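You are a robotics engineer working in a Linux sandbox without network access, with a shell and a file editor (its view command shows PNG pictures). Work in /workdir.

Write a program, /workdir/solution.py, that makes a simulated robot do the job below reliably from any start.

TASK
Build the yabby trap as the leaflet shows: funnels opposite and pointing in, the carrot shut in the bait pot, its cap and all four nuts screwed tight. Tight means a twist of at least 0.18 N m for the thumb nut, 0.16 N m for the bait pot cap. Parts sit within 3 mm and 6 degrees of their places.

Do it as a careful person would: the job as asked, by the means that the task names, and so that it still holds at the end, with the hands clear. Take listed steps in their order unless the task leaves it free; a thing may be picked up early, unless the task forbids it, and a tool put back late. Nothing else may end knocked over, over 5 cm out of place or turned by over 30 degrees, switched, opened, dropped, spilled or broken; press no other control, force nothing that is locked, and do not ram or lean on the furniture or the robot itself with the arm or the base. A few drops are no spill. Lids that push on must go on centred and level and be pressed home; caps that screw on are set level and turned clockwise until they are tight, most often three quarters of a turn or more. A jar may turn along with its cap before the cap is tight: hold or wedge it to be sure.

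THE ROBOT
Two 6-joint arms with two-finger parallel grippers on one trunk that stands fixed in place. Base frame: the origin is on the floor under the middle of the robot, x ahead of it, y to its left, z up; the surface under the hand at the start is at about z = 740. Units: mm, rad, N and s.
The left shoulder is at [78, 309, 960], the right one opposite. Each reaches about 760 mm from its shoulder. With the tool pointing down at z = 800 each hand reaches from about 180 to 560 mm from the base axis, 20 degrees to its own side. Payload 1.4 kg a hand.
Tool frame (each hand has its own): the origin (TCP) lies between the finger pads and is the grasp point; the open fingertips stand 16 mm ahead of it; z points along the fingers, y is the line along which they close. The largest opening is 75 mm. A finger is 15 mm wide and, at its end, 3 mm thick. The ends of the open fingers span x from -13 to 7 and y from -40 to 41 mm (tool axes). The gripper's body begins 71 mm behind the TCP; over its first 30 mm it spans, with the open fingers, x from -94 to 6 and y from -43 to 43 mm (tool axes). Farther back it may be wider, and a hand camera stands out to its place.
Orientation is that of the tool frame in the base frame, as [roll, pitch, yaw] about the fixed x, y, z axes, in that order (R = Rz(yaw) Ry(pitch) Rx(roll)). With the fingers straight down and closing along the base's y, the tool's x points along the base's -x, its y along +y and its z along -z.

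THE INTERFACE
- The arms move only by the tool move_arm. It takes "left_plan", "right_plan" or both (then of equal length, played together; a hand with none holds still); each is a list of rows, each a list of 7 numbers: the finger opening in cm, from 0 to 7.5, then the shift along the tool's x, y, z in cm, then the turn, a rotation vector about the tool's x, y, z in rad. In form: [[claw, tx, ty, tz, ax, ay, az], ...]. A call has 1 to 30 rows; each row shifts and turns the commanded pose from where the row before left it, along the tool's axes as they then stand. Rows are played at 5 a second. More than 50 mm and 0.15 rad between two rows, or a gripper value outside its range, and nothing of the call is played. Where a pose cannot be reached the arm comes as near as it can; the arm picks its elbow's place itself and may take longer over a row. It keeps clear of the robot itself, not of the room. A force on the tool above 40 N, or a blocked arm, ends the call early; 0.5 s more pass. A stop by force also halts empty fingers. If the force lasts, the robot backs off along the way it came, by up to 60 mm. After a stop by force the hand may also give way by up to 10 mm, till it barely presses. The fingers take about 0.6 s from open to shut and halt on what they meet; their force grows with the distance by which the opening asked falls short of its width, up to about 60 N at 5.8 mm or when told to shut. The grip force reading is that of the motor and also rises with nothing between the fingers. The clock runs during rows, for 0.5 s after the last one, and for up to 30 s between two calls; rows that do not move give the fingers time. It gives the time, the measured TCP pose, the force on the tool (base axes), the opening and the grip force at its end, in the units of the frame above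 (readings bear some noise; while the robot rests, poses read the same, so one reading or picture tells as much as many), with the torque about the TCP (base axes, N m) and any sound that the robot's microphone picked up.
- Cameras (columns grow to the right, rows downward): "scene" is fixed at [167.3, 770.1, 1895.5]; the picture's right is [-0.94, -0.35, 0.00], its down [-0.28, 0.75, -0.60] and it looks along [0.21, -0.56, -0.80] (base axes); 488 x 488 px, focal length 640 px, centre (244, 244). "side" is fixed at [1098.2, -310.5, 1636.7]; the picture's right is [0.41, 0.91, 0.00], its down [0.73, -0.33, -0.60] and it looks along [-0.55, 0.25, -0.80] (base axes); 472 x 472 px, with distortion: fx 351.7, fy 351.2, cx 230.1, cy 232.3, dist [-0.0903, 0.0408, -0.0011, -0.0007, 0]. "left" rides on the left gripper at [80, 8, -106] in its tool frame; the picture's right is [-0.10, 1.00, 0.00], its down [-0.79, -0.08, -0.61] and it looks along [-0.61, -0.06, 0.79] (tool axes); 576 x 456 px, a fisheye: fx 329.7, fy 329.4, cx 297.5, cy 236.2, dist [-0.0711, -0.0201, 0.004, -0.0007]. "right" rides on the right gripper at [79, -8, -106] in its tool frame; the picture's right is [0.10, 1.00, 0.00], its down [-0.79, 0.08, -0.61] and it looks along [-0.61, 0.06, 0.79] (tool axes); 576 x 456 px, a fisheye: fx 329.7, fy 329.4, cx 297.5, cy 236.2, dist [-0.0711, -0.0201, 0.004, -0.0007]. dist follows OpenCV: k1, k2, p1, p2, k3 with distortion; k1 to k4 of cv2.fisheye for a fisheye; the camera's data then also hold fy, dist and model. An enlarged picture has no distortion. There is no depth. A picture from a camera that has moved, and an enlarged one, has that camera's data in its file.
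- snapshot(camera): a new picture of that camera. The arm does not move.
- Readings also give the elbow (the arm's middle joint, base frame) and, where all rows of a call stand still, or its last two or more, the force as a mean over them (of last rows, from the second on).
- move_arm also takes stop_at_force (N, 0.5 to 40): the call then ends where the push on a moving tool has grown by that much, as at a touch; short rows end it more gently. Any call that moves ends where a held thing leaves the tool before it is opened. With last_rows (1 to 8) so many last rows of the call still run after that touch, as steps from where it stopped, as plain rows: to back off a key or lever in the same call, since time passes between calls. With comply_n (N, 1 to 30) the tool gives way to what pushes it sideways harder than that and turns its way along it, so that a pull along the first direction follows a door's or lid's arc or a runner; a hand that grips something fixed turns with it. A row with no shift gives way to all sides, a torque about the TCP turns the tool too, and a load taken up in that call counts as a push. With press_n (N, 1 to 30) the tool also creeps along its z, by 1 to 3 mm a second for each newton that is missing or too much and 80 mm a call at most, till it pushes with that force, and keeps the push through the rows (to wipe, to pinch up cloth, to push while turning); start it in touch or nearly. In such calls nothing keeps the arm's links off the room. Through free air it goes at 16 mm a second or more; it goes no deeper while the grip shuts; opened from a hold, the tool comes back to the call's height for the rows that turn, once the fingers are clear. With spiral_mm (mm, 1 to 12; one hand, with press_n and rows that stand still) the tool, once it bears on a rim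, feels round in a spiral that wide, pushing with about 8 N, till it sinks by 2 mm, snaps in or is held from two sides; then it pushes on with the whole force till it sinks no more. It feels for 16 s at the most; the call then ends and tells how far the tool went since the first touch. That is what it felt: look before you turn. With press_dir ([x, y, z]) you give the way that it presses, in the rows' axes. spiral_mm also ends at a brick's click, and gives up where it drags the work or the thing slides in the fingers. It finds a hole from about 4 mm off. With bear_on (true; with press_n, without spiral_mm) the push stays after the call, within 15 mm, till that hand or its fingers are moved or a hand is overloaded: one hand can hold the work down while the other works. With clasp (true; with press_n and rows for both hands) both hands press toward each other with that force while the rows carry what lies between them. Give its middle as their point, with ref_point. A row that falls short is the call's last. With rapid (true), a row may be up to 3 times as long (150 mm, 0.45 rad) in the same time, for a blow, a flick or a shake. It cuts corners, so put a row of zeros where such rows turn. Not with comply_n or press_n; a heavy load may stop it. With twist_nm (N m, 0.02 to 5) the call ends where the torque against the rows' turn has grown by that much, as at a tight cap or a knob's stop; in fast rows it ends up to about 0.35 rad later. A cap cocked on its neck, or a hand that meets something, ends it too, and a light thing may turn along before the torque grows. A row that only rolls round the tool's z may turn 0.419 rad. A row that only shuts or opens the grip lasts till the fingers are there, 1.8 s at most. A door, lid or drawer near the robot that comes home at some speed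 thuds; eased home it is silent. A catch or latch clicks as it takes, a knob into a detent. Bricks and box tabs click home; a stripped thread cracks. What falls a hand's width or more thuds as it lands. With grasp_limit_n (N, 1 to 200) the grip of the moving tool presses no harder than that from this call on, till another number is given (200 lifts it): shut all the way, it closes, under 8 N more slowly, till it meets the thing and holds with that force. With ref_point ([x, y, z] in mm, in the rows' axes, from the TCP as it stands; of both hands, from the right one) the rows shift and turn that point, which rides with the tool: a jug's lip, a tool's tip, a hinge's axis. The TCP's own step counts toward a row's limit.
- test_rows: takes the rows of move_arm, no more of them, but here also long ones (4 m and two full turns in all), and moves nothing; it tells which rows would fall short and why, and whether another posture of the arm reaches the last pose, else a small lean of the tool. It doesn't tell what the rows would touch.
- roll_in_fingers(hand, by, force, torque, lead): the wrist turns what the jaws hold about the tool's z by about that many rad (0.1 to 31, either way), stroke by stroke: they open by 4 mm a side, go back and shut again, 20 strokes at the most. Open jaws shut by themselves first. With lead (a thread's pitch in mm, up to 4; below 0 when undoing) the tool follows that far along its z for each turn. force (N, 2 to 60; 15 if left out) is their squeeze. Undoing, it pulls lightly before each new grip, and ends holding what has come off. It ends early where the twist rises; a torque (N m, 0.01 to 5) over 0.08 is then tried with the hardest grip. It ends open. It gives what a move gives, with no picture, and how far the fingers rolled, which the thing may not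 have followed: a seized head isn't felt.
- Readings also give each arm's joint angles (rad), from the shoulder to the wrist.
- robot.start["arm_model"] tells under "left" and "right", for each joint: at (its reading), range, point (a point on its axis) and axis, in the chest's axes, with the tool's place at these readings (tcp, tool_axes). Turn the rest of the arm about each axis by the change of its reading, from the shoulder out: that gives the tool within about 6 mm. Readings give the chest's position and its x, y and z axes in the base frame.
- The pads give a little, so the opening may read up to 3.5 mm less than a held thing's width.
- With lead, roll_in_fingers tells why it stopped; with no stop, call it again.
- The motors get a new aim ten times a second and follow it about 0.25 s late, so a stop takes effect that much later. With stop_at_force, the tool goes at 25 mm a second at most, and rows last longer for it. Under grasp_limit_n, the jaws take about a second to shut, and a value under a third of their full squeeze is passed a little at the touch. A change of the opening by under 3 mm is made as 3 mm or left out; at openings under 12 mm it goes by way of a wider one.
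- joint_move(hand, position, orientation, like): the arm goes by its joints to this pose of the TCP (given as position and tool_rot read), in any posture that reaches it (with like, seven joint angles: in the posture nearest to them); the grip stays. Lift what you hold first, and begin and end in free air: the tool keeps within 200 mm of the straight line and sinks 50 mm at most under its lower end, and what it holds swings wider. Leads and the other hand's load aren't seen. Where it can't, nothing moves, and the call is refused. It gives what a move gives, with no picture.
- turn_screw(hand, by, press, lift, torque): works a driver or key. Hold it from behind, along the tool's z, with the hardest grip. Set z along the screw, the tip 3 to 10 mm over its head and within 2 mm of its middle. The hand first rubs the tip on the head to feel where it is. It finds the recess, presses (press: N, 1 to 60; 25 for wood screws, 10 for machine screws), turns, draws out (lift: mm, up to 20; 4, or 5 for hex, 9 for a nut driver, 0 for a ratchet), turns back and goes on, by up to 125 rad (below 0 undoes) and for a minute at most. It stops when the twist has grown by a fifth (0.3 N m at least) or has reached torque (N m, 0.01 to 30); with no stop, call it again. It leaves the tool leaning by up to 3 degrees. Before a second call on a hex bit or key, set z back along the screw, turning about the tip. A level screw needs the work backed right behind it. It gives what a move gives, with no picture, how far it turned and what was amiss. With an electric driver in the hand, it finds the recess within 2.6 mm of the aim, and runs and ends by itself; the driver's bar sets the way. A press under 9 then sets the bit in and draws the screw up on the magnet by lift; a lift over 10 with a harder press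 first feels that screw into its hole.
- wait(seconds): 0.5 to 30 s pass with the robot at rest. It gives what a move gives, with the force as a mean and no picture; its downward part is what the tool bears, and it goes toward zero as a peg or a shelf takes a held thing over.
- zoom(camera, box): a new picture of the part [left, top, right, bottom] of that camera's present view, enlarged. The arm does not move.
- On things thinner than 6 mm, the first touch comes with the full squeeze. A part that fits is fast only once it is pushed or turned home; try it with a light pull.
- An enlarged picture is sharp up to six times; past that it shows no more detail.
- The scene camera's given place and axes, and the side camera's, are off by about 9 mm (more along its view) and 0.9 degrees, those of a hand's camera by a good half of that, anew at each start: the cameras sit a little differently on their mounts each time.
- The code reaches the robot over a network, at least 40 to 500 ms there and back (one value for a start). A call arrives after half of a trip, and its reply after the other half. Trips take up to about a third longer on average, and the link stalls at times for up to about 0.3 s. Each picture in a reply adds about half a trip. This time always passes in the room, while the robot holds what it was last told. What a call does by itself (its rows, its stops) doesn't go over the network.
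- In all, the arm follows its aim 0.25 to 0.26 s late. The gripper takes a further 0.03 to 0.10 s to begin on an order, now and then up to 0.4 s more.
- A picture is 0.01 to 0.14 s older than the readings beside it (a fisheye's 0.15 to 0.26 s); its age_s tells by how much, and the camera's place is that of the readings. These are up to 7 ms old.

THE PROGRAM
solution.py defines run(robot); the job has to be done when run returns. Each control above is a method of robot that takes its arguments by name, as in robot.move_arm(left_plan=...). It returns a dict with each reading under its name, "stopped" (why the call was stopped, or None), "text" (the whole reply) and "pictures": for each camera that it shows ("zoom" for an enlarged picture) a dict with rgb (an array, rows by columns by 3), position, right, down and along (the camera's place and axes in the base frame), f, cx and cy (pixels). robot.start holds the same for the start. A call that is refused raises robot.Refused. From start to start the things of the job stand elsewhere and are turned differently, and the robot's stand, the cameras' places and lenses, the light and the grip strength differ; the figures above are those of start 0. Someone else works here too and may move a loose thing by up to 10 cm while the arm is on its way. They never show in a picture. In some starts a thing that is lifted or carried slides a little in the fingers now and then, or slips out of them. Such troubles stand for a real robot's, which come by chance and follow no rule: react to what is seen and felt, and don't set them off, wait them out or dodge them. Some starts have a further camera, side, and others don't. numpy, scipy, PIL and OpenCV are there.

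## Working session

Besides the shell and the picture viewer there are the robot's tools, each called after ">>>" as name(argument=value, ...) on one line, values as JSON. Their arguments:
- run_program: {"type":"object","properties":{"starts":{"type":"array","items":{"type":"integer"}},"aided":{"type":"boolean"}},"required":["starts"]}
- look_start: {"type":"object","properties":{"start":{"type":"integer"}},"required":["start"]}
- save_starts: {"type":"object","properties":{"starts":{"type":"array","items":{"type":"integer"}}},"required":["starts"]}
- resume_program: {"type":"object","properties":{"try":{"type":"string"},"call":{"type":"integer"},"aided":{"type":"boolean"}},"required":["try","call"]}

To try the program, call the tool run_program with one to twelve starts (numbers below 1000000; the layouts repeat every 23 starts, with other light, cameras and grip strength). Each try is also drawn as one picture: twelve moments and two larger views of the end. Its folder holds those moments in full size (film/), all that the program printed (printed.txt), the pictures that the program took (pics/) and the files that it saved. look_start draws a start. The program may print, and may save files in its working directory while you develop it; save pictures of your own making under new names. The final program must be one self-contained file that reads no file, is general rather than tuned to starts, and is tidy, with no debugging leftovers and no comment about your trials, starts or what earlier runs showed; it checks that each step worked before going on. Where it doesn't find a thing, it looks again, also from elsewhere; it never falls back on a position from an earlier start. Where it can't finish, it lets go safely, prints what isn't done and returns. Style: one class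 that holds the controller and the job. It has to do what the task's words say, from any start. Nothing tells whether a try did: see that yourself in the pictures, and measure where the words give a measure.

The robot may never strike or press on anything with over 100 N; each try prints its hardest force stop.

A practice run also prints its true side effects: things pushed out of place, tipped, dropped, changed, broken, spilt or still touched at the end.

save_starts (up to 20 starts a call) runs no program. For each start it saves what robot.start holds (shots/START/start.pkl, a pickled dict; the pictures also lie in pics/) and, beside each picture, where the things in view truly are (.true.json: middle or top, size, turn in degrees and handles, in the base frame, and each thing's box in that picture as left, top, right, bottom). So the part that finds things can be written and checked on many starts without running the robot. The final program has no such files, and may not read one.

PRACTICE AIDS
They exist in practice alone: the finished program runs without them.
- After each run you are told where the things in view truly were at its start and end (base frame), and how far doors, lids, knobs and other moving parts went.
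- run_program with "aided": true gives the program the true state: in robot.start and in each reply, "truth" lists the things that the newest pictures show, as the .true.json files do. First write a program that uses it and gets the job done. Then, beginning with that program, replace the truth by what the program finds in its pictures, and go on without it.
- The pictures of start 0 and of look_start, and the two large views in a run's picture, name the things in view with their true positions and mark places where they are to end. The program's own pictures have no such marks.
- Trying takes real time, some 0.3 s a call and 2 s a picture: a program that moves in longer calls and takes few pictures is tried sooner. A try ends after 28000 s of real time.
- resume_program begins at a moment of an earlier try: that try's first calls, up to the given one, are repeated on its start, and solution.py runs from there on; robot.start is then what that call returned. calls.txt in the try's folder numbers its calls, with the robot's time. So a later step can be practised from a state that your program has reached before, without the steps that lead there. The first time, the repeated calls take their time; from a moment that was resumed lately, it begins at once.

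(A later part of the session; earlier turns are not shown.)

```bash
cd /workdir; cat src/b_vision.py
```

```text
# ------------------------------------------------------------------ pictures

OPEN_VIEW = SimpleNamespace(solids=[], balls=np.zeros((0, 4)))


def camera_pose(picture):
    pose = shift(*picture["position"])
    left, _, right = np.linalg.svd(np.array([picture["right"], picture["down"], picture["along"]]).T)
    pose[:3, :3] = left @ right
    return pose


def project(picture, points):
    """Pixels (column, row) of points given in the camera's axes."""
    aside = length(points[..., :2]) + 1e-9
    angle = np.arctan2(aside, points[..., 2])
    terms = picture.get("dist")
    if picture.get("model") == "fisheye":
        angle = np.minimum(angle, 1.5)
        radius = angle * np.polyval([*terms[::-1], 1], angle ** 2)
    else:
        radius = np.tan(np.minimum(angle, 1.45))
        if terms is not None:
            square = np.minimum(radius ** 2, 1.2)
            radius = radius * (1 + terms[0] * square + terms[1] * square ** 2)
    focal = [picture["f"], picture.get("fy", picture["f"])]
    return points[..., :2] * (radius / aside)[..., None] * focal + [picture["cx"] - 0.5, picture["cy"] - 0.5]


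def in_picture(picture, points, border=3):
    rows, columns = picture["rgb"].shape[:2]
    pixels = project(picture, points)
    inside = (pixels > border).all(-1) & (pixels < [columns - 1 - border, rows - 1 - border]).all(-1)
    return inside & (points[..., 2] > 0.48 * length(points))


def ramp(values, low, high):
    return np.clip((values - low) / (high - low), 0, 1)


def likeness(rgb, colour):
    """From 0 to 1, how much each pixel is green, orange or brass."""
    red, green, blue = np.moveaxis(rgb.astype(np.float32) + 6, -1, 0)
    if colour == "green":
        return ramp((green - red) / (green + red), -0.04, 0.22)
    if colour == "orange":
        return ramp((red - green) / (red + green), 0.08, 0.32)
    return ramp((green - blue) / (green + blue), 0.14, 0.42)


def features(picture, colour):
    """The channels in which a part's edges are sought."""
    cache = picture.setdefault("features", {})
    if colour not in cache:
        rgb = picture["rgb"].astype(np.float32)
        if colour:
            cache[colour] = (likeness(rgb, colour) * 100)[..., None]
        else:
            red, green, blue = np.moveaxis(rgb, -1, 0)
            cache[colour] = np.dstack([rgb.mean(2), red - blue, green - (red + blue) / 2])
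    return cache[colour]


def edge_points(picture, model, pose, scenery, spacing=7.0):
    """Points on the edges of a part (own axes) that show at this pose (camera axes).

    Returned with the edges' directions and a direction that leads out of the part.
    """
    eye = inverse(pose)[:3, 3]
    start, end, first, second, crease = np.moveaxis(model.edges, 1, 0)
    sight = eye - (start + end) / 2
    lit_first, lit_second = (first * sight).sum(1) > 0, (second * sight).sum(1) > 0
    shown = (lit_first != lit_second) | (lit_first & (crease[:, 0] > 0))
    start, end, outward = start[shown], end[shown], (first + second)[shown]
    span = length(np.diff(project(picture, carry(pose, np.stack([start, end], 1))), axis=1))[:, 0]
    total = np.r_[0, np.cumsum(np.minimum(span, 2500) / min(spacing, span.sum() / 14 + 0.1))]
    marks = np.arange(0.5, total[-1], 1.0)
    edge = np.searchsorted(total, marks) - 1
    part = (marks - total[edge]) / np.diff(total)[edge]
    along = (end - start)[edge]
    points = start[edge] + along * part[:, None]
    keep = in_picture(picture, carry(pose, points), 5)
    solids = scenery.solids + [(pose @ solid, half) for solid, half in model.solids]
    keep[keep] = ~hidden(carry(pose, points[keep]), solids, scenery.balls)
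    return points[keep], (along / length(along)[:, None])[keep], outward[edge][keep]


def edge_pixels(picture, pose, edges):
    """For edge points: pixels, outward normals, rates by a twist of the part, and pixels per mm."""
    points, along, outward = edges
    pixels = project(picture, carry(pose, points))
    by_point = np.stack([project(picture, carry(pose, points + step)) - pixels for step in np.eye(3) * 0.01], -1) * 100
    tangent = np.einsum("nij,nj->ni", by_point, along)
    normals = tangent[:, ::-1] * [1, -1] / (length(tangent)[:, None] + 1e-9)
    normals *= np.where(np.einsum("ni,nij,nj->n", normals, by_point, outward) < 0, -1, 1)[:, None]
    rates = np.concatenate([np.cross(points[:, None], by_point), by_point], -1)
    return pixels, normals, rates, length(np.einsum("ni,nij->nj", normals, by_point))


def edge_strength(change):
    """From the change of the channels along an outward normal (last axis)."""
    return np.maximum(-change[..., 0], 0) if change.shape[-1] == 1 else length(change)


def nearest_edges(channels, pixels, normals, reach):
    """How far along its normal each point has a likely edge, and that edge's clearness."""
    steps = np.arange(-reach - 2, reach + 3)
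    grid = (pixels[:, None, None] + steps[:, None, None] * normals[:, None, None]
            + np.arange(-2, 3)[:, None] * (normals[:, ::-1] * [1, -1])[:, None, None]).astype(np.float32)
    grid = grid.reshape(len(pixels), -1, 2)
    values = cv2.remap(channels, grid[..., 0], grid[..., 1], cv2.INTER_LINEAR, borderMode=cv2.BORDER_REPLICATE)
    values = values.reshape(len(pixels), len(steps), 5, -1).mean(2)
    strength = edge_strength(values[:, 2:] - values[:, :-2]) / 2
    before, middle, after = strength[:, :-2], strength[:, 1:-1], strength[:, 2:]
    merit = ((middle >= before) & (middle > after) & (middle > 2.5)) * np.minimum(middle, 25) ** 0.7
    merit = merit * np.exp(-2 * (steps[2:-2] / reach) ** 2)
    best = np.arange(len(pixels)), merit.argmax(1)
    bend = np.minimum(before[best] - 2 * middle[best] + after[best], -1e-6)
    offset = best[1] - reach + np.clip((before[best] - after[best]) / bend / 2, -0.5, 0.5)
    return offset, (merit[best] > 0) * np.minimum(middle[best] / 10, 1)


def likely_twists(channels, pixels, normals, rates, spread, count):
    """Searches the spread of a part's pose; gives the best twists and the search's grain in pixels."""
    root = np.linalg.cholesky(spread)
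    across = np.einsum("ni,nij->nj", normals, rates) @ root
    sizes = np.linalg.svd(across, compute_uv=False) / math.sqrt(len(pixels))
    grain = 1.5
    while np.prod(np.maximum(1, 3 * sizes / grain)) > 5000:
        grain *= 1.2
    if sizes[0] < 1.0:
        return [np.zeros(6)], grain
    small = cv2.GaussianBlur(channels, (0, 0), max(0.3 * grain, 0.7))
    small = cv2.resize(small, None, fx=1.4 / grain, fy=1.4 / grain, interpolation=cv2.INTER_AREA)
    small = small.reshape(small.shape[:2] + (-1,))
    down, right = np.gradient(small, axis=(0, 1))
    angles = np.arange(16) * PI / 8
    maps = []
    for angle in angles:
        facing = edge_strength(right * math.cos(angle) + down * math.sin(angle))
        sideways = length(down * math.cos(angle) - right * math.sin(angle))
        clear = np.maximum(facing - sideways, 0)
        maps.append(np.pad(cv2.GaussianBlur(clear / (clear + 8), (0, 0), 0.8), 1))
    maps = np.array(maps)
    chosen = np.arange(len(pixels))[::len(pixels) // 120 + 1]
    bins = np.round(np.arctan2(normals[chosen, 1], normals[chosen, 0]) * 8 / PI).astype(int) % 16
    moves = (rates[chosen] @ root * 1.4 / grain).reshape(-1, 6).T.astype(np.float32)
    origin = ((pixels[chosen] + 0.5) * 1.4 / grain + 1).astype(np.float32)

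    def merit(draws):
        cells = (origin + (draws.astype(np.float32) @ moves).reshape(len(draws), -1, 2)).astype(np.int32)
        found = maps[bins, cells[..., 1].clip(0, maps.shape[1] - 1), cells[..., 0].clip(0, maps.shape[2] - 1)]
        return found.mean(1) * np.exp(-0.008 * (draws ** 2).sum(1))

    axes = np.linalg.svd(across, full_matrices=False)[2]
    random = np.random.default_rng(0)
    widths = 1.4 * (sizes > 0.3 * grain)
    draws = random.normal(size=(int(np.prod(np.maximum(1, 3 * sizes / grain)) * 4) + 200, 6)) * widths @ axes
    scores, best = merit(draws), []
    while len(best) < count and scores.max() > 0.6 * (best[0][1] if best else 0):
        top = draws[scores.argmax()]
        near = top + random.normal(size=(150, 6)) * np.minimum(widths, 0.5 * grain / (sizes + 1e-9)) @ axes
        near = np.vstack([top, near])
        best.append((near[merit(near).argmax()], scores.max()))
        scores[length((draws - top) @ axes.T * sizes) < 2.5 * grain] = -1
    return [root @ draw for draw, _ in best], grain


def refine(picture, model, expected, spread, pose, scenery, grain):
    """Draws a pose onto the picture's edges; the part may look a little stouter or leaner than its model."""
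    channels, prior = features(picture, model.colour), np.linalg.inv(spread)
    reaches = [int(reach) for reach in grain * 2.5 * 0.62 ** np.arange(8) if reach > 4] + [4, 3, 3]
    stout = 0.0
    for round_, reach in enumerate(reaches):
        if round_ in (0, len(reaches) - 3):
            edges = edge_points(picture, model, pose, scenery)
            if len(edges[0]) < 8:
                return None
        pixels, normals, rates, scale = edge_pixels(picture, pose, edges)
        swell = np.hypot(0.55 if model.colour else 0.25, 0.18 * scale)
        offset, clearness = nearest_edges(channels, pixels + normals * (swell * stout)[:, None], normals, reach)
        across = np.einsum("ni,nij->nj", normals, rates)
        noise = np.hypot(max(0.18 * reach, 0.5), 0.12 * scale)
        away, miss, offset = twist(inverse(expected) @ pose), offset / noise, offset + swell * stout
        for soft in (3.0, 1.5, 1.5):
            weight = clearness / noise ** 2 / (1 + (miss / soft) ** 2) ** 2 * min(1, (60 / len(miss)) ** 0.5)
            share = weight * swell / (weight @ swell ** 2 + 1)
            weighted = weight[:, None] * (across - np.outer(swell, share @ across))
            information, pull = weighted.T @ across, weighted.T @ offset
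            step = np.linalg.solve(information + prior, pull - prior @ away)
            stout = share @ (offset - across @ step)
            miss = (offset - across @ step - swell * stout) / noise
        seen = pose @ motion(np.linalg.solve(information + prior * 1e-3, pull + prior @ step * 1e-3))
        pose = pose @ motion(step)
    agrees = clearness * np.exp(-miss ** 2 / 4)
    away = twist(inverse(expected) @ pose)
    level = np.abs(edges[1][:, 2]) < 0.5
    return SimpleNamespace(pose=pose, seen=seen, information=information, match=agrees.mean(), points=len(agrees),
                           level_match=agrees @ level / (level.sum() + 1),
                           surprise=math.sqrt(away @ prior @ away + stout ** 2), pixels=pixels, agrees=agrees, stout=stout)


def fit_edges(picture, model, expected, spread, scenery):
    """The pose (camera axes) near the expected one at which a part's edges best match the picture."""
    edges = edge_points(picture, model, expected, scenery)
    if len(edges[0]) < 8:
        return None
    pixels, normals, rates, _ = edge_pixels(picture, expected, edges)
    twists, grain = likely_twists(features(picture, model.colour), pixels, normals, rates, spread, 4)
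    fits = [refine(picture, model, expected, spread, expected @ motion(guess), scenery, grain) for guess in twists]
    return max(filter(None, fits), default=None,
               key=lambda fit: fit.match * min(1, fit.points / len(pixels)) ** 0.5 - 0.006 * fit.surprise ** 2)


# ------------------------------------------------------------------ first sight of things

CELL = 3.0
CELLS = np.moveaxis(np.mgrid[-150:1000:CELL, -850:850:CELL, 0:1][..., 0], 0, -1).astype(np.float32)


def mark(colour, height, width, least, yaws=(0,), doubt=4.0):
    """What shows a part in a top view, the least match that proves it, the yaws to try and the doubt in mm."""
    step = yaws[1] - yaws[0] if len(yaws) > 1 else 2e-4
    return SimpleNamespace(colour=colour, height=height, width=width, least=least, yaws=yaws, doubt=doubt,
                           sigmas=[1e-4, 1e-4, step / 2, 300, 300, 0.05])


MARKS = {"base": mark("orange", 28, 43, 0.55, np.arange(-2.5, 3) * PI / 12, 6),
         "rack": mark("green", 62, 230, 0.4, np.arange(-2, 3) * 0.2, 18),
         "rim": mark("brass", GRIP_HEIGHT, 26, 0.55, np.arange(-1, 2) * 0.2, 7),
         "cap": mark("orange", 12, 52, 0.65), "carrot": mark("orange", 24, 29, 0.65), "nut": mark("brass", 7, 26, 0.6),
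         "post": mark(None, POST_HEIGHT, 22, 0.68, np.arange(3) * PI / 6)}


def proof(fit, kind):
    """How well a fit proves a part; a post has to show its ends, as any rod or leg has upright edges."""
    if fit is None:
        return 0.0
    return min(fit.match, fit.level_match if kind == "post" else 1) - 0.006 * fit.surprise ** 2


def disc(diameter):
    return cv2.getStructuringElement(cv2.MORPH_ELLIPSE, (int(diameter / CELL) // 2 * 2 + 1,) * 2)


def sample(picture, channels, points):
    """The values of a picture's channels at points (camera axes)."""
    pixels = project(picture, points).astype(np.float32)
    return cv2.remap(np.ascontiguousarray(channels), pixels[..., 0], pixels[..., 1], cv2.INTER_LINEAR)


def top_view(picture, eye, height):
    """A picture laid out on a level plane over the table, and which of the CELLS it shows."""
    points = carry(inverse(eye) @ shift(z=TABLE + height), CELLS)
    return sample(picture, picture["rgb"], points), in_picture(picture, points)


def post_tops(picture, eye):
    """Pale spots that have an upright shaft under them, the likeliest first."""
    rgb, seen = top_view(picture, eye, POST_HEIGHT)
    red, _, blue = np.moveaxis(rgb.astype(np.float32) + 6, -1, 0)
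    pale = cv2.morphologyEx(cv2.GaussianBlur((blue - red) / (blue + red), (0, 0), 1.2), cv2.MORPH_TOPHAT, disc(39))
    bright = cv2.GaussianBlur(blue, (0, 0), 1.5)
    pale = cv2.GaussianBlur(pale, (0, 0), 1.5) * ramp(bright / cv2.blur(blue, (15, 15)), 0.8, 1.05)
    pale *= ramp(bright, 50, 90) * cv2.erode(seen.astype(np.uint8), disc(15))
    peaks = (pale == cv2.dilate(pale, disc(24))) & (pale > 0.008)
    if not peaks.any():
        return []
    tops = CELLS[peaks] + [0, 0, TABLE + POST_HEIGHT]
    across = np.cross(tops - eye[:3, 3], [0, 0, 1])
    rows = tops[:, None] + (across / length(across)[:, None])[:, None] * np.arange(-18, 19, 1.5)[:, None]
    shafts = np.hstack([rows - [0, 0, down] for down in range(20, 105, 6)])
    shade = sample(picture, picture["rgb"].mean(2).astype(np.float32), carry(inverse(eye), shafts))
    stripes = np.diff(np.log(shade + 10).reshape(len(tops), -1, rows.shape[1]))
    usual = np.median(stripes, 1)
    merit = np.minimum(pale[peaks], 0.06) ** 0.5 * usual.std(1) / (np.abs(stripes - usual[:, None]).mean((1, 2)) + 0.03)
    return [(*tops[k, :2], 0.0) for k in np.argsort(-merit) if merit[k] > 0.18]


def guesses(picture, eye, kind, known, slack):
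    """Places and yaws at which a picture suggests a part, beside some known solids; the likeliest first."""
    if kind == "post":
        return post_tops(picture, eye)
    sign, found = MARKS[kind], []
    rgb, seen = top_view(picture, eye, sign.height)
    orange = seen & (likeness(rgb, "orange") > 0.6)
    mask = seen & (likeness(rgb, sign.colour) > 0.5) & (orange == (sign.colour == "orange"))
    rays = carry(inverse(eye) @ shift(z=TABLE + sign.height), CELLS[mask])
    mask[mask] = ~hidden(2 * rays, [(inverse(eye) @ pose, half + 3) for pose, half in known], OPEN_VIEW.balls)
    mask = cv2.morphologyEx(mask.astype(np.uint8), cv2.MORPH_OPEN, np.ones((2, 2)), anchor=(0, 0))
    mask = cv2.morphologyEx(mask, cv2.MORPH_CLOSE, disc(sign.width / 3.5))
    for contour in cv2.findContours(mask, cv2.RETR_EXTERNAL, cv2.CHAIN_APPROX_NONE)[0]:
        rim = CELLS[contour[:, 0, 1], contour[:, 0, 0], :2]
        middle, sides, angle = cv2.minAreaRect(rim)
        misfit = abs(min(sides) + CELL - sign.width) / sign.width
        if misfit > slack:
            continue
        yaw = 0.0
        if kind == "rim":
            yaw, misfit = math.radians(angle + 90 * (sides[1] > sides[0])), abs(max(sides) - 56)
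        elif kind == "rack":
            funnels = orange & (cv2.fillConvexPoly(np.zeros_like(mask), cv2.convexHull(contour), 1) > 0)
            if not funnels.any():
                continue
            x, y = CELLS[funnels].mean(0)[:2] - middle
            yaw = math.atan2(-x, y)
        found.append((misfit, (*middle, yaw)))
    return [guess for _, guess in sorted(found)]


def pot_is_filled(picture, base):
    """Whether the pot's mouth is as bright an orange as its lip, for a pose of the base in the camera's axes."""
    rings = np.array([np.c_[circle(radius), np.full(24, POT_TOP)] for radius in (6, 19.6)])
    rgb = sample(picture, picture["rgb"], carry(base, rings))
    mouth, lip = np.median(likeness(rgb, "orange") * rgb[..., 0], 1)
    return mouth > max(0.75 * lip, 30)


def hull_of(cells):
    hull = cv2.convexHull(cv2.findNonZero(cells.astype(np.uint8)))
    return cv2.fillConvexPoly(np.zeros(cells.shape, np.uint8), hull, 1) > 0


def cell_of(points):
    """The index of the cells under points."""
    index = np.round((points[..., :2] - CELLS[0, 0, :2]) / CELL).astype(int).clip(0, np.array(CELLS.shape[:2]) - 1)
    return index[..., 0], index[..., 1]


def bare_table(picture, eye, inside):
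    """The cells in which a picture shows the same plain surface as inside a patch of the table, and all it shows."""
    rgb, seen = top_view(picture, eye, 0)
    if (seen & inside).sum() < 2000:
        return np.zeros((2, *seen.shape), bool)
    logs = np.log(rgb.astype(np.float32) + 6)
    tint = cv2.blur(logs[..., :2] - logs[..., 1:], (3, 3))
    step = cv2.morphologyEx(cv2.medianBlur(logs[..., 1], 3), cv2.MORPH_GRADIENT, disc(15))
    plain = (length(tint - np.median(tint[seen & inside], 0)) < 0.06) & (step < np.median(step[seen & inside]) + 0.07)
    labels = cv2.connectedComponents(cv2.morphologyEx((plain & seen).astype(np.uint8), cv2.MORPH_OPEN, disc(24)))[1]
    return np.isin(labels, labels[inside]) & (labels > 0), seen


def table_depth(views, things):
    """For each cell, how far it lies inside the table's working area; from (picture, eye) pairs and the things' places.

    The area ends at the table's edge; behind the things, where the leaflet stands, only what shows bare counts.
    """
    inside = np.zeros(CELLS.shape[:2], bool)
    inside[cell_of(things)] = True
    inside = hull_of(inside)
    votes, voters = np.sum([bare_table(*view, inside) for view in views], 0)
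    bare = cv2.morphologyEx((votes > 0.42 * (voters + 1)).astype(np.uint8), cv2.MORPH_OPEN, disc(45)) > 0
    near = np.min([length(CELLS[..., :2] - [60, 300 * side]) for side in SIDE.values()], 0) < 430
    table = (hull_of(inside | bare) & (hull_of(inside | near) | bare)).astype(np.uint8)
    gaps = cv2.connectedComponents(1 - table)[1]
    table[np.bincount(gaps.ravel())[gaps] < 2000] = 1
    return (cv2.distanceTransform(table, cv2.DIST_L2, 5) - cv2.distanceTransform(1 - table, cv2.DIST_L2, 5)) * CELL
```

```bash
cd /workdir; cat src/c_core.py
```

```text
# ------------------------------------------------------------------ the controller

class Setback(Exception):
    """A step did not work."""


class Body:
    """A part, a camera or a piece of the robot: its pose from its parent and its states in the filter."""

    def __init__(self, kind, parent, local, index):
        self.kind, self.parent, self.local, self.index = kind, parent, local, index
        self.shape = SHAPES.get(kind)
        self.known = self.done = self.strayed = False
        self.seat = None


class TrapBuilder:
    """The controller of the two arms, what it believes about the room, and the job."""

    def __init__(self, robot):
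        self.robot = robot
        self.reply = robot.start
        self.random = np.random.default_rng(1)
        self.covariance = np.zeros((0, 0))
        self.bodies, self.arms, self.cameras = [], {}, {}
        self.lenses = pictures = robot.start["pictures"]
        trunk = self.add("frame", None, shift(60, 0, 960), [0.02, 0.025, 1e-4, 2, 2, 2])
        for hand, side in SIDE.items():
            joints = self.read_joints(hand)
            arm = SimpleNamespace(joints=joints, aim=joints.copy(), in_step=False, claw=75.0, gap=75.0, load=None,
                                  hold=None, way=np.zeros(6), sag=np.zeros(6), errors=JOINT_ERRORS.copy(),
                                  index=self.extend(JOINT_SPREADS.ravel()),
                                  mount=inverse(links(hand, joints)[6]) @ camera_pose(pictures[hand]))
            arm.root = self.add("frame", trunk, shift(0, 300 * side), [0.006, 0.006, 1e-4, 2.5, 2.5, 2])
            arm.tool = self.add("fingers", hand, np.eye(4), [0.002] * 3 + [1.0, 1.0, 1.5])
            self.arms[hand] = arm
            self.cameras[hand] = self.add("camera", arm.tool, arm.mount, [0.007] * 3 + [3.2, 3.2, 5.6])
        for name in set(pictures) - set(SIDE):
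            self.cameras[name] = self.add("camera", None, camera_pose(pictures[name]), [0.012] * 3 + [7, 7, 14])
        self.parts = [self.add(kind, None, np.eye(4), np.ones(6)) for kind, count in KIT.items() for _ in range(count)]
        self.base, self.rack, self.leaflet = self.parts[:3]
        self.views, self.table_depth = [], None

    # -------------------------------------------------------------- what is believed

    def extend(self, sigmas):
        """Adds states to the filter and gives their indices."""
        size = len(self.covariance)
        self.covariance = np.pad(self.covariance, (0, len(sigmas)))
        self.covariance[size:, size:] = np.diag(np.square(sigmas))
        return slice(size, size + len(sigmas))

    def add(self, kind, parent, local, sigmas):
        """A new body; its parent is another body, a hand's name or, for the room, None."""
        self.bodies.append(Body(kind, parent, local, self.extend(sigmas)))
        return self.bodies[-1]

    def rebase(self, body, parent, local, sigmas, about=np.eye(4)):
        """Believes a body anew; the sigmas hold in the axes given as a pose in the body."""
        body.parent, body.local = parent, local
        self.covariance[body.index, :] = self.covariance[:, body.index] = 0
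        self.loosen(body, sigmas, about)

    def loosen(self, body, sigmas, about=np.eye(4)):
        root = adjoint(about) * sigmas
        self.covariance[body.index, body.index] += root @ root.T

    def error_terms(self, hand, joints, way):
        """What each row of JOINT_ERRORS is multiplied by (last two axes)."""
        torque = own_weight(hand, links(hand, joints))
        return np.stack(np.broadcast_arrays(1.0, 1.0, torque, way, np.tanh(torque / 0.05)), -2)

    def joint_errors(self, hand, joints, way):
        """True minus read joint angles."""
        return (self.error_terms(hand, joints, way) * self.arms[hand].errors).sum(-2)

    def true_joints(self, hand):
        arm = self.arms[hand]
        return arm.joints + self.joint_errors(hand, arm.joints, arm.way)

    def stand(self, hand):
        """Takes poses from an arm's own reckoning into the room."""
        return self.pose(self.arms[hand].root) @ shift(-60, -300 * SIDE[hand], -960)

    def pose(self, body):
        if body is None:
            return np.eye(4)
        if isinstance(body, str):
            return self.stand(body) @ links(body, self.true_joints(body))[6]
        return self.pose(body.parent) @ body.local

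    def tool(self, hand):
        return self.pose(self.arms[hand].tool)

    def rates(self, body):
        """The twist of a body (room's axes) for a change of each state."""
        if body is None:
            return np.zeros((6, len(self.covariance)))
        if isinstance(body, str):
            arm = self.arms[body]
            rates = self.rates(arm.root)
            twists = adjoint(self.stand(body)) @ joint_twists(body, links(body, self.true_joints(body)))
            rates[:, arm.index] = np.hstack([twists * term for term in self.error_terms(body, arm.joints, arm.way)])
            return rates
        rates = self.rates(body.parent)
        rates[:, body.index] += adjoint(self.pose(body))
        return rates

    def relation(self, observer, body):
        """A body's pose from an observer, and its twist (own axes) for a change of each state."""
        pose = self.pose(body)
        return inverse(self.pose(observer)) @ pose, adjoint(inverse(pose)) @ (self.rates(body) - self.rates(observer))

    def correct(self, change):
        for arm in self.arms.values():
            arm.errors = arm.errors + change[arm.index].reshape(-1, 6)
        for body in self.bodies:
            body.local = body.local @ motion(change[body.index])

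    def learn(self, observer, body, seen, information):
        """An iterated Kalman update by a measured pose of a body from an observer."""
        floor = np.diag([0.0015 ** 2] * 3 + [0.12 ** 2] * 3)
        information = np.linalg.solve(np.eye(6) + information @ floor, information)
        total = np.zeros(len(self.covariance))
        for _ in range(3):
            pose, rates = self.relation(observer, body)
            shared = self.covariance @ rates.T
            gain = shared @ np.linalg.solve(np.eye(6) + information @ rates @ shared, information)
            change = gain @ (twist(inverse(pose) @ seen) + rates @ total) - total
            self.correct(change)
            total += change
        self.covariance -= gain @ shared.T
        self.covariance = (self.covariance + self.covariance.T) / 2

    def solids(self, leave_out=()):
        """The solids of the robot's trunk and of all parts whose places are known; those done belong to the base."""
        solids = list(TRUNK)
        for part in self.parts:
            if part.known and not part.done and part not in leave_out:
                pose = self.pose(part)
                solids += [(pose @ solid, half) for solid, half in part.shape.solids]
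        return solids

    def balls(self, hand, joints, tool_balls):
        return carry_balls(self.stand(hand), arm_balls(hand, joints, tool_balls))

    # -------------------------------------------------------------- seeing

    def picture(self, camera, box=None):
        if box is None:
            picture = self.robot.snapshot(camera=camera)["pictures"][camera]
        else:
            picture = self.robot.zoom(camera=camera, box=[float(edge) for edge in box])["pictures"]["zoom"]
        if camera in SIDE:
            self.note_joints(camera, solve(camera, camera_pose(picture) @ inverse(self.arms[camera].mount))[0])
        return dict(picture, camera=camera)

    def close_up(self, camera, points, border=10.0):
        """A picture that is enlarged to points in the room, with a border in mm."""
        lens = self.lenses[camera]
        points = carry(inverse(self.pose(self.cameras[camera])), points)
        size = np.array(lens["rgb"].shape[1::-1])
        pixels = project(lens, points).clip(0, size)
        scale = lens["f"] / length(points).min()
        side = max(np.ptp(pixels, axis=0).max() + 2 * border * scale, size[0] * scale / 5, size[0] / 6)
        if side > 0.8 * size.min():
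            return self.picture(camera)
        corner = ((pixels.min(0) + pixels.max(0) - side) / 2).clip(0, size - side)
        return self.picture(camera, np.r_[corner, corner + side])

    def scenery(self, camera, body, eye):
        """What may hide a body from a camera at a pose, in that camera's axes."""
        to_camera = inverse(eye)
        if body.kind == "fingers":
            return OPEN_VIEW
        balls = []
        for hand, arm in self.arms.items():
            in_tool = hand_balls(hand, arm.gap)
            if hand == camera:
                balls.append(carry_balls(inverse(self.cameras[hand].local), in_tool[:-len(CAMERA)]) + [0, 0, 0, 0.5])
            else:
                in_room = self.balls(hand, self.true_joints(hand), carry_balls(arm.tool.local, in_tool))
                balls.append(carry_balls(to_camera, in_room) + [0, 0, 0, 2])
        return SimpleNamespace(solids=[(to_camera @ pose, half) for pose, half in self.solids([body])],
                               balls=np.vstack(balls))

    def insight(self, hand, tool, body):
        """How much a picture that a hand takes at a pose would tell about a body."""
        eye = tool @ self.cameras[hand].local
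        pose = inverse(eye) @ self.pose(body)
        edges = edge_points(self.lenses[hand], body.shape, pose, self.scenery(hand, body, eye), 12.0)
        _, normals, rates, _ = edge_pixels(self.lenses[hand], pose, edges)
        across = np.einsum("ni,nij->nj", normals, rates) * [0.01, 0.01, 0.01, 1, 1, 1]
        return np.linalg.slogdet(np.eye(6) + across.T @ across)[1]

    def match(self, picture, body):
        """Fits a body to a picture, near where it is believed to be."""
        camera = self.cameras[picture["camera"]]
        expected, rates = self.relation(camera, body)
        spread = rates @ self.covariance @ rates.T + np.diag([1e-4 ** 2] * 3 + [0.02 ** 2] * 3)
        return fit_edges(picture, body.shape, expected, spread, self.scenery(picture["camera"], body, self.pose(camera)))

    def measure(self, picture, body, least=0.45):
        """Fits a body to a picture and, where it matches, learns from that."""
        fit = self.match(picture, body)
        if fit is None or fit.match < least or fit.surprise > 6:
            return False
        self.learn(self.cameras[picture["camera"]], body, fit.seen, fit.information)
        return True

    def track(self, picture, body, sigmas, about=np.eye(4)):
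        """Measures a body that may have shifted by some sigmas or, if that fits clearly better, by much more."""
        before, best = self.covariance, (0.45, None, self.covariance)
        for factor, handicap in ((1, 0.0), (4, 1.0), (12, 1.6)):
            self.covariance = before.copy()
            self.loosen(body, np.multiply(sigmas, factor), about)
            fit = self.match(picture, body)
            if fit is not None and fit.surprise < 6 and fit.match - handicap / fit.points ** 0.5 > best[0]:
                best = fit.match - handicap / fit.points ** 0.5, fit, self.covariance
            if best[0] > 0.72:
                break
        _, fit, self.covariance = best
        if fit is not None:
            self.learn(self.cameras[picture["camera"]], body, fit.seen, fit.information)
        return fit is not None

    def outline(self, body):
        return carry(self.pose(body), body.shape.edges[:, :2].reshape(-1, 3))

    # -------------------------------------------------------------- moving

    def read_joints(self, hand):
        roll, pitch, yaw = self.reply[hand + "_tool_rot"]
        read = shift(*self.reply[hand + "_position"]) @ spin(2, yaw) @ spin(1, pitch) @ spin(0, roll)
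        return solve(hand, read)[0]

    def note_joints(self, hand, joints):
        """Takes a new reading; the farther the joints have turned, the less is known of their play."""
        arm = self.arms[hand]
        travel = np.maximum(np.abs(joints - arm.joints) - 0.001, 0)
        arm.way = np.clip(arm.way + np.sign(joints - arm.joints) * travel / 0.002, -1, 1)
        kept = np.exp(-travel.sum() / 2 - np.minimum(travel, 0.01) * 20)
        play = np.arange(arm.index.start + 6, arm.index.start + 12)
        arm.errors[1] *= kept
        self.covariance[play, :] *= kept[:, None]
        self.covariance[:, play] *= kept
        self.covariance[play, play] += (1 - kept ** 2) * PLAY ** 2
        arm.joints = joints

    def call(self, control, **arguments):
        self.reply = getattr(self.robot, control)(**arguments)
        for hand, arm in self.arms.items():
            self.note_joints(hand, self.read_joints(hand))
            arm.gap = self.reply[hand + "_finger_gap"]
        return self.reply["stopped"]

    def check_load(self, hand, stopped):
        arm = self.arms[hand]
        if arm.load is not None and (arm.gap < 0.4 * arm.hold.width or "left the tool" in (stopped or "")):
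            part, arm.load = arm.load, None
            if self.over_seat(part, 15):
                self.put_in_seat(part)
            raise self.lose(part, "slipped out of the fingers")

    def lose(self, part, how):
        """Doubts where a part is or, for a loose one, keeps it only as a hint; gives the setback to raise."""
        if part.parent in (self.rack, self.base) or self.holder(part):
            self.loosen(part, RACKED)
        else:
            self.rebase(part, None, on_table(*self.pose(part)[:2, 3]), np.ones(6))
            part.known, part.strayed, part.seat = False, True, None
        return Setback(f"the {part.kind} {how}")

    def play(self, hand, aims, **options):
        """Commands a series of joint angles, one a row; gives the reason if it was stopped."""
        arm = self.arms[hand]
        aims = np.clip(aims, LOWEST - [0, 0, 0.1, 0, 0, 0], HIGHEST)
        fine = [arm.aim]
        for aim in aims:
            step = twist(inverse(links(hand, fine[-1])[6]) @ links(hand, aim)[6])
            count = int(max(length(step[:3]) / 0.13, length(step[3:]) / 44) / (3 if options.get("rapid") else 1)) + 1
            fine += list(np.linspace(fine[-1], aim, count + 1)[1:])
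        poses = links(hand, fine)[6]
        steps = [twist(step) for step in inverse(poses[:-1]) @ poses[1:]]
        rows = [[float(value) for value in (arm.claw / 10, *step[3:] / 10, *step[:3])] for step in steps]
        for first in range(0, len(rows), 30):
            stopped = self.call("move_arm", **{hand + "_plan": rows[first:first + 30]}, **options)
            arm.aim = fine[min(first + 30, len(rows))]
            short = re.search(r"row (\d+): ([^;]*); short by ([\d.]+) mm", self.reply["text"])
            if stopped:
                arm.aim, arm.in_step = arm.joints.copy(), False
            elif short:
                row, stopped = first + int(short[1]), short[2]
                part = min(float(short[3]) / (length(steps[row - 1][3:]) + 0.1), 1)
                arm.aim, arm.in_step = fine[row] + part * (fine[row - 1] - fine[row]), False
            self.check_load(hand, stopped)
            if stopped:
                return stopped
        return None

    def get_in_step(self, hand):
        """In free air, gives the arm its aim as a whole pose, so that both sides agree on it again."""
        arm = self.arms[hand]
        if not arm.in_step:
            aim = links(hand, arm.aim)[6]
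            angles = [math.atan2(aim[2, 1], aim[2, 2]), -math.asin(aim[2, 0]), heading(aim)]
            try:
                arm.in_step = not self.call("joint_move", hand=hand, position=aim[:3, 3].tolist(), orientation=angles)
            except self.robot.Refused:
                arm.in_step = False

    def giving(self, hand, joints, force, point):
        """How far the joints give way when a point of the tool presses with a force."""
        frames = links(hand, joints)
        rates = point_rates(joint_twists(hand, frames), carry(frames[6], [point])[..., 0, :])
        return (np.asarray(force, float)[..., None] * rates).sum(-2) / STIFFNESS

    def holding(self, hand, joints):
        """How far the aim has to lie ahead of joints that stand still with their load."""
        arm = self.arms[hand]
        if arm.load is None:
            return arm.sag
        centre = carry(arm.load.local, [arm.load.shape.balls[:, :3].mean(0)])[0]
        return arm.sag + self.giving(hand, joints, (0, 0, arm.load.shape.weight), centre)

    def follow(self, hand, path, rest=1, free=True, push=0.0, **options):
        """Follows true joint angles, commanding ahead by the joints' friction, the load and a push."""
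        arm, path = self.arms[hand], np.array(path)
        ways, way, turned = [], np.zeros(6), self.true_joints(hand)
        for joints in path:
            moving = np.abs(joints - turned) > 0.002
            way, turned = np.where(moving, np.sign(joints - turned), way), np.where(moving, joints, turned)
            ways.append(way)
        ways = np.array(ways)
        path = path - self.joint_errors(hand, path, np.where(ways == 0, arm.way, ways))
        aims = path + ways * FRICTION_LAG + self.holding(hand, path) + push
        last_turn = np.array([np.r_[0, np.flatnonzero(column != column[-1])][-1] for column in ways.T])
        far = np.abs(path[-1] - np.vstack([arm.joints, path[1:]])[last_turn, range(6)]) > 0.02
        stopped = self.play(hand, np.vstack([aims] + [aims[-1]] * rest), **options)
        if not stopped:
            arm.way = np.where(far, way, arm.way)
            if free:
                arm.sag = arm.sag + 0.3 * far * np.clip(path[-1] - arm.joints, -0.03, 0.03)
        return stopped

    def reach(self, hand, tool):
        """True joint angles for tool pose(s), and their distance from the limits."""
        return solve(hand, inverse(self.stand(hand)) @ tool @ inverse(self.arms[hand].tool.local))

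    def slide(self, hand, goal, step=12.0, **options):
        """Moves the tool on a straight line, and slowly at its end."""
        start = self.tool(hand)
        way = twist(inverse(start) @ goal)
        steps = int(1.5 * max(length(way[3:]), length(way[:3]) * 200) / step) + 1
        return self.follow(hand, self.reach(hand, between(start, goal, steps, 1.7))[0], **options)

    def grip(self, hand, claw, rows=2, **options):
        self.arms[hand].claw = claw
        return self.play(hand, [self.arms[hand].aim] * rows, **options)

    def room_check(self, hand, leave_out=(), gap=None, grasping=False):
        """A function that gives the room round the arm and its load for joint angles.

        For grasping, only the arm counts; the other will be out of the way, and the table may come near.
        The robot itself keeps the hand, as it reckons its place and as if it were wide open, off the trunk.
        """
        arm, other = self.arms[hand], OTHER[hand]
        gap = arm.gap if gap is None else gap
        load = np.zeros((0, 4))
        if arm.load is not None and not grasping:
            load = carry_balls(arm.load.local, arm.load.shape.balls)
        fine = carry_balls(arm.tool.local, np.vstack([hand_balls(hand, gap), load]))
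        rough = np.vstack([rough_hand_balls(hand, gap), load[::4]])
        solids = self.solids([*leave_out, arm.load]) + [LAYER] * bool(self.missing())
        neighbour = self.balls(other, self.true_joints(other), rough_hand_balls(other, self.arms[other].gap))

        def room(joints):
            own = self.balls(hand, joints, fine)
            height = (own[..., 2] - own[..., 3]).min(-1) - TABLE
            if grasping:
                reckoned = links(hand, joints - self.joint_errors(hand, joints, 0.0))[6]
                off_trunk = room_between(TRUNK, carry_balls(reckoned, hand_balls(hand, 75)), 50.0) - 5
                return np.min([room_between(solids, own), 8 * (height - 1.5), off_trunk], 0)
            return np.min([room_between(solids, own), height, room_to_balls(neighbour, self.balls(hand, joints, rough))], 0)
        return room

    def route(self, hand, goal):
        """Corners of a free way in joint space (a lazily checked road map), or None."""
        room, ends = self.room_check(hand), np.array([self.true_joints(hand), goal])
        at_ends = room(ends)

        def free(start, end, wanted):
            points = np.linspace(start, end, int(length((end - start) * LEVERS) / 16) + 3)
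            needed = (at_ends - 1 + 0.12 * length((points[:, None] - ends) * LEVERS)).min(1)
            return (room(points) >= np.minimum(needed, wanted)).all()

        def tighten(corners):
            for part, k in itertools.product((0.5, 0.5, 0.3), range(1, len(corners) - 1)):
                nearer = corners[k] + part * ((corners[k - 1] + corners[k + 1]) / 2 - corners[k])
                if free(corners[k - 1], nearer, 28) and free(nearer, corners[k + 1], 28):
                    corners[k] = nearer
            return corners

        for wanted in (28, 20, 12):
            if free(*ends, wanted):
                return ends
            nodes = ends[0] + (ends[1] - ends[0]) * self.random.uniform(-0.2, 1.2, (90, 1)).clip(0, 1)
            lifted = shift(z=self.random.uniform(30, 190, 60)) @ links(hand, nodes[:60])[6]
            nodes[:60] = solve(hand, lifted)[0]
            scatter = self.random.normal([0, -0.2, 0, 0, 0, 0], [0.2, 0.25, 0.3, 0.35, 0.25, 0.3], (90, 6))
            nodes = (nodes + scatter * np.linspace(0, 1.1, 90)[:, None] ** 2).clip(LOWEST + 0.1, HIGHEST - 0.05)
            nodes = np.vstack([ends, nodes[room(nodes) > wanted]])
            cost, checked = length((nodes[:, None] - nodes) * LEVERS) ** 1.2 + 100, set()
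            for _ in range(200):
                before, way = dijkstra(cost, indices=1, return_predecessors=True)[1], [0]
                while way[-1] > 1 or len(way) == 1:
                    way.append(before[way[-1]])
                if way[-1] < 0:
                    break
                for edge in set(zip(way, way[1:])) - checked:
                    if not free(*nodes[list(edge)], wanted):
                        cost[edge] = cost[edge[::-1]] = 0
                        break
                    checked.add(edge)
                else:
                    return tighten(nodes[way])
        return None

    def travel(self, hand, goal):
        """Moves the tool to a pose by a free way; tells whether there is one."""
        self.get_in_step(hand)
        joints, margin = self.reach(hand, goal)
        corners = self.route(hand, joints) if margin > 0 else None
        if corners is None:
            return False
        path = []
        for start, end in zip(corners, corners[1:]):
            tools = links(hand, np.linspace(start, end, 8))[6]
            way = np.sum([length(twist(step).reshape(2, 3)) for step in inverse(tools[:-1]) @ tools[1:]], 0)
            parts = np.linspace(0, 1, int(max(way[0] / 0.1, way[1] / 30)) + 4)[1:]
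            path += list(start + (end - start) * (parts - 0.11 * np.sin(2 * PI * parts))[:, None])
        if self.follow(hand, path) or length((self.tool(hand) - goal)[:3, 3]) > 35:
            self.arms[hand].aim, self.arms[hand].in_step = self.arms[hand].joints.copy(), False
            raise Setback(f"the {hand} arm was stopped on its way")
        return True

    def viewpoints(self, hand, target, distances):
        """Free tool poses, drawn at random, from which a hand's camera has a point in the clear part of its picture."""
        lows, highs = np.transpose([distances, (0.1, 1.35), (-2.6, 2.6), (-0.7, 0.7), (-0.4, 0.4), (0.15, 0.5)])
        distance, slope, bearing, roll, aside, ahead = self.random.uniform(lows, highs, (12000, 6)).T
        eyes = shift(*target) @ spin(2, bearing) @ spin(1, slope) @ shift(-distance) @ spin(0, roll) @ spin(2, aside)
        tools = eyes @ spin(1, ahead - PI / 2) @ DOWN @ shift(*-self.arms[hand].mount[:3, 3])
        joints, margin = self.reach(hand, tools)
        good = np.flatnonzero((margin > 0.1) & (np.abs(joints[:, 4] - PI / 2) < 0.8) & (out_from(hand, tools) < 480))[:400]
        good = good[self.room_check(hand, gap=75)(joints[good]) > 20]
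        return tools[good], joints[good]
```

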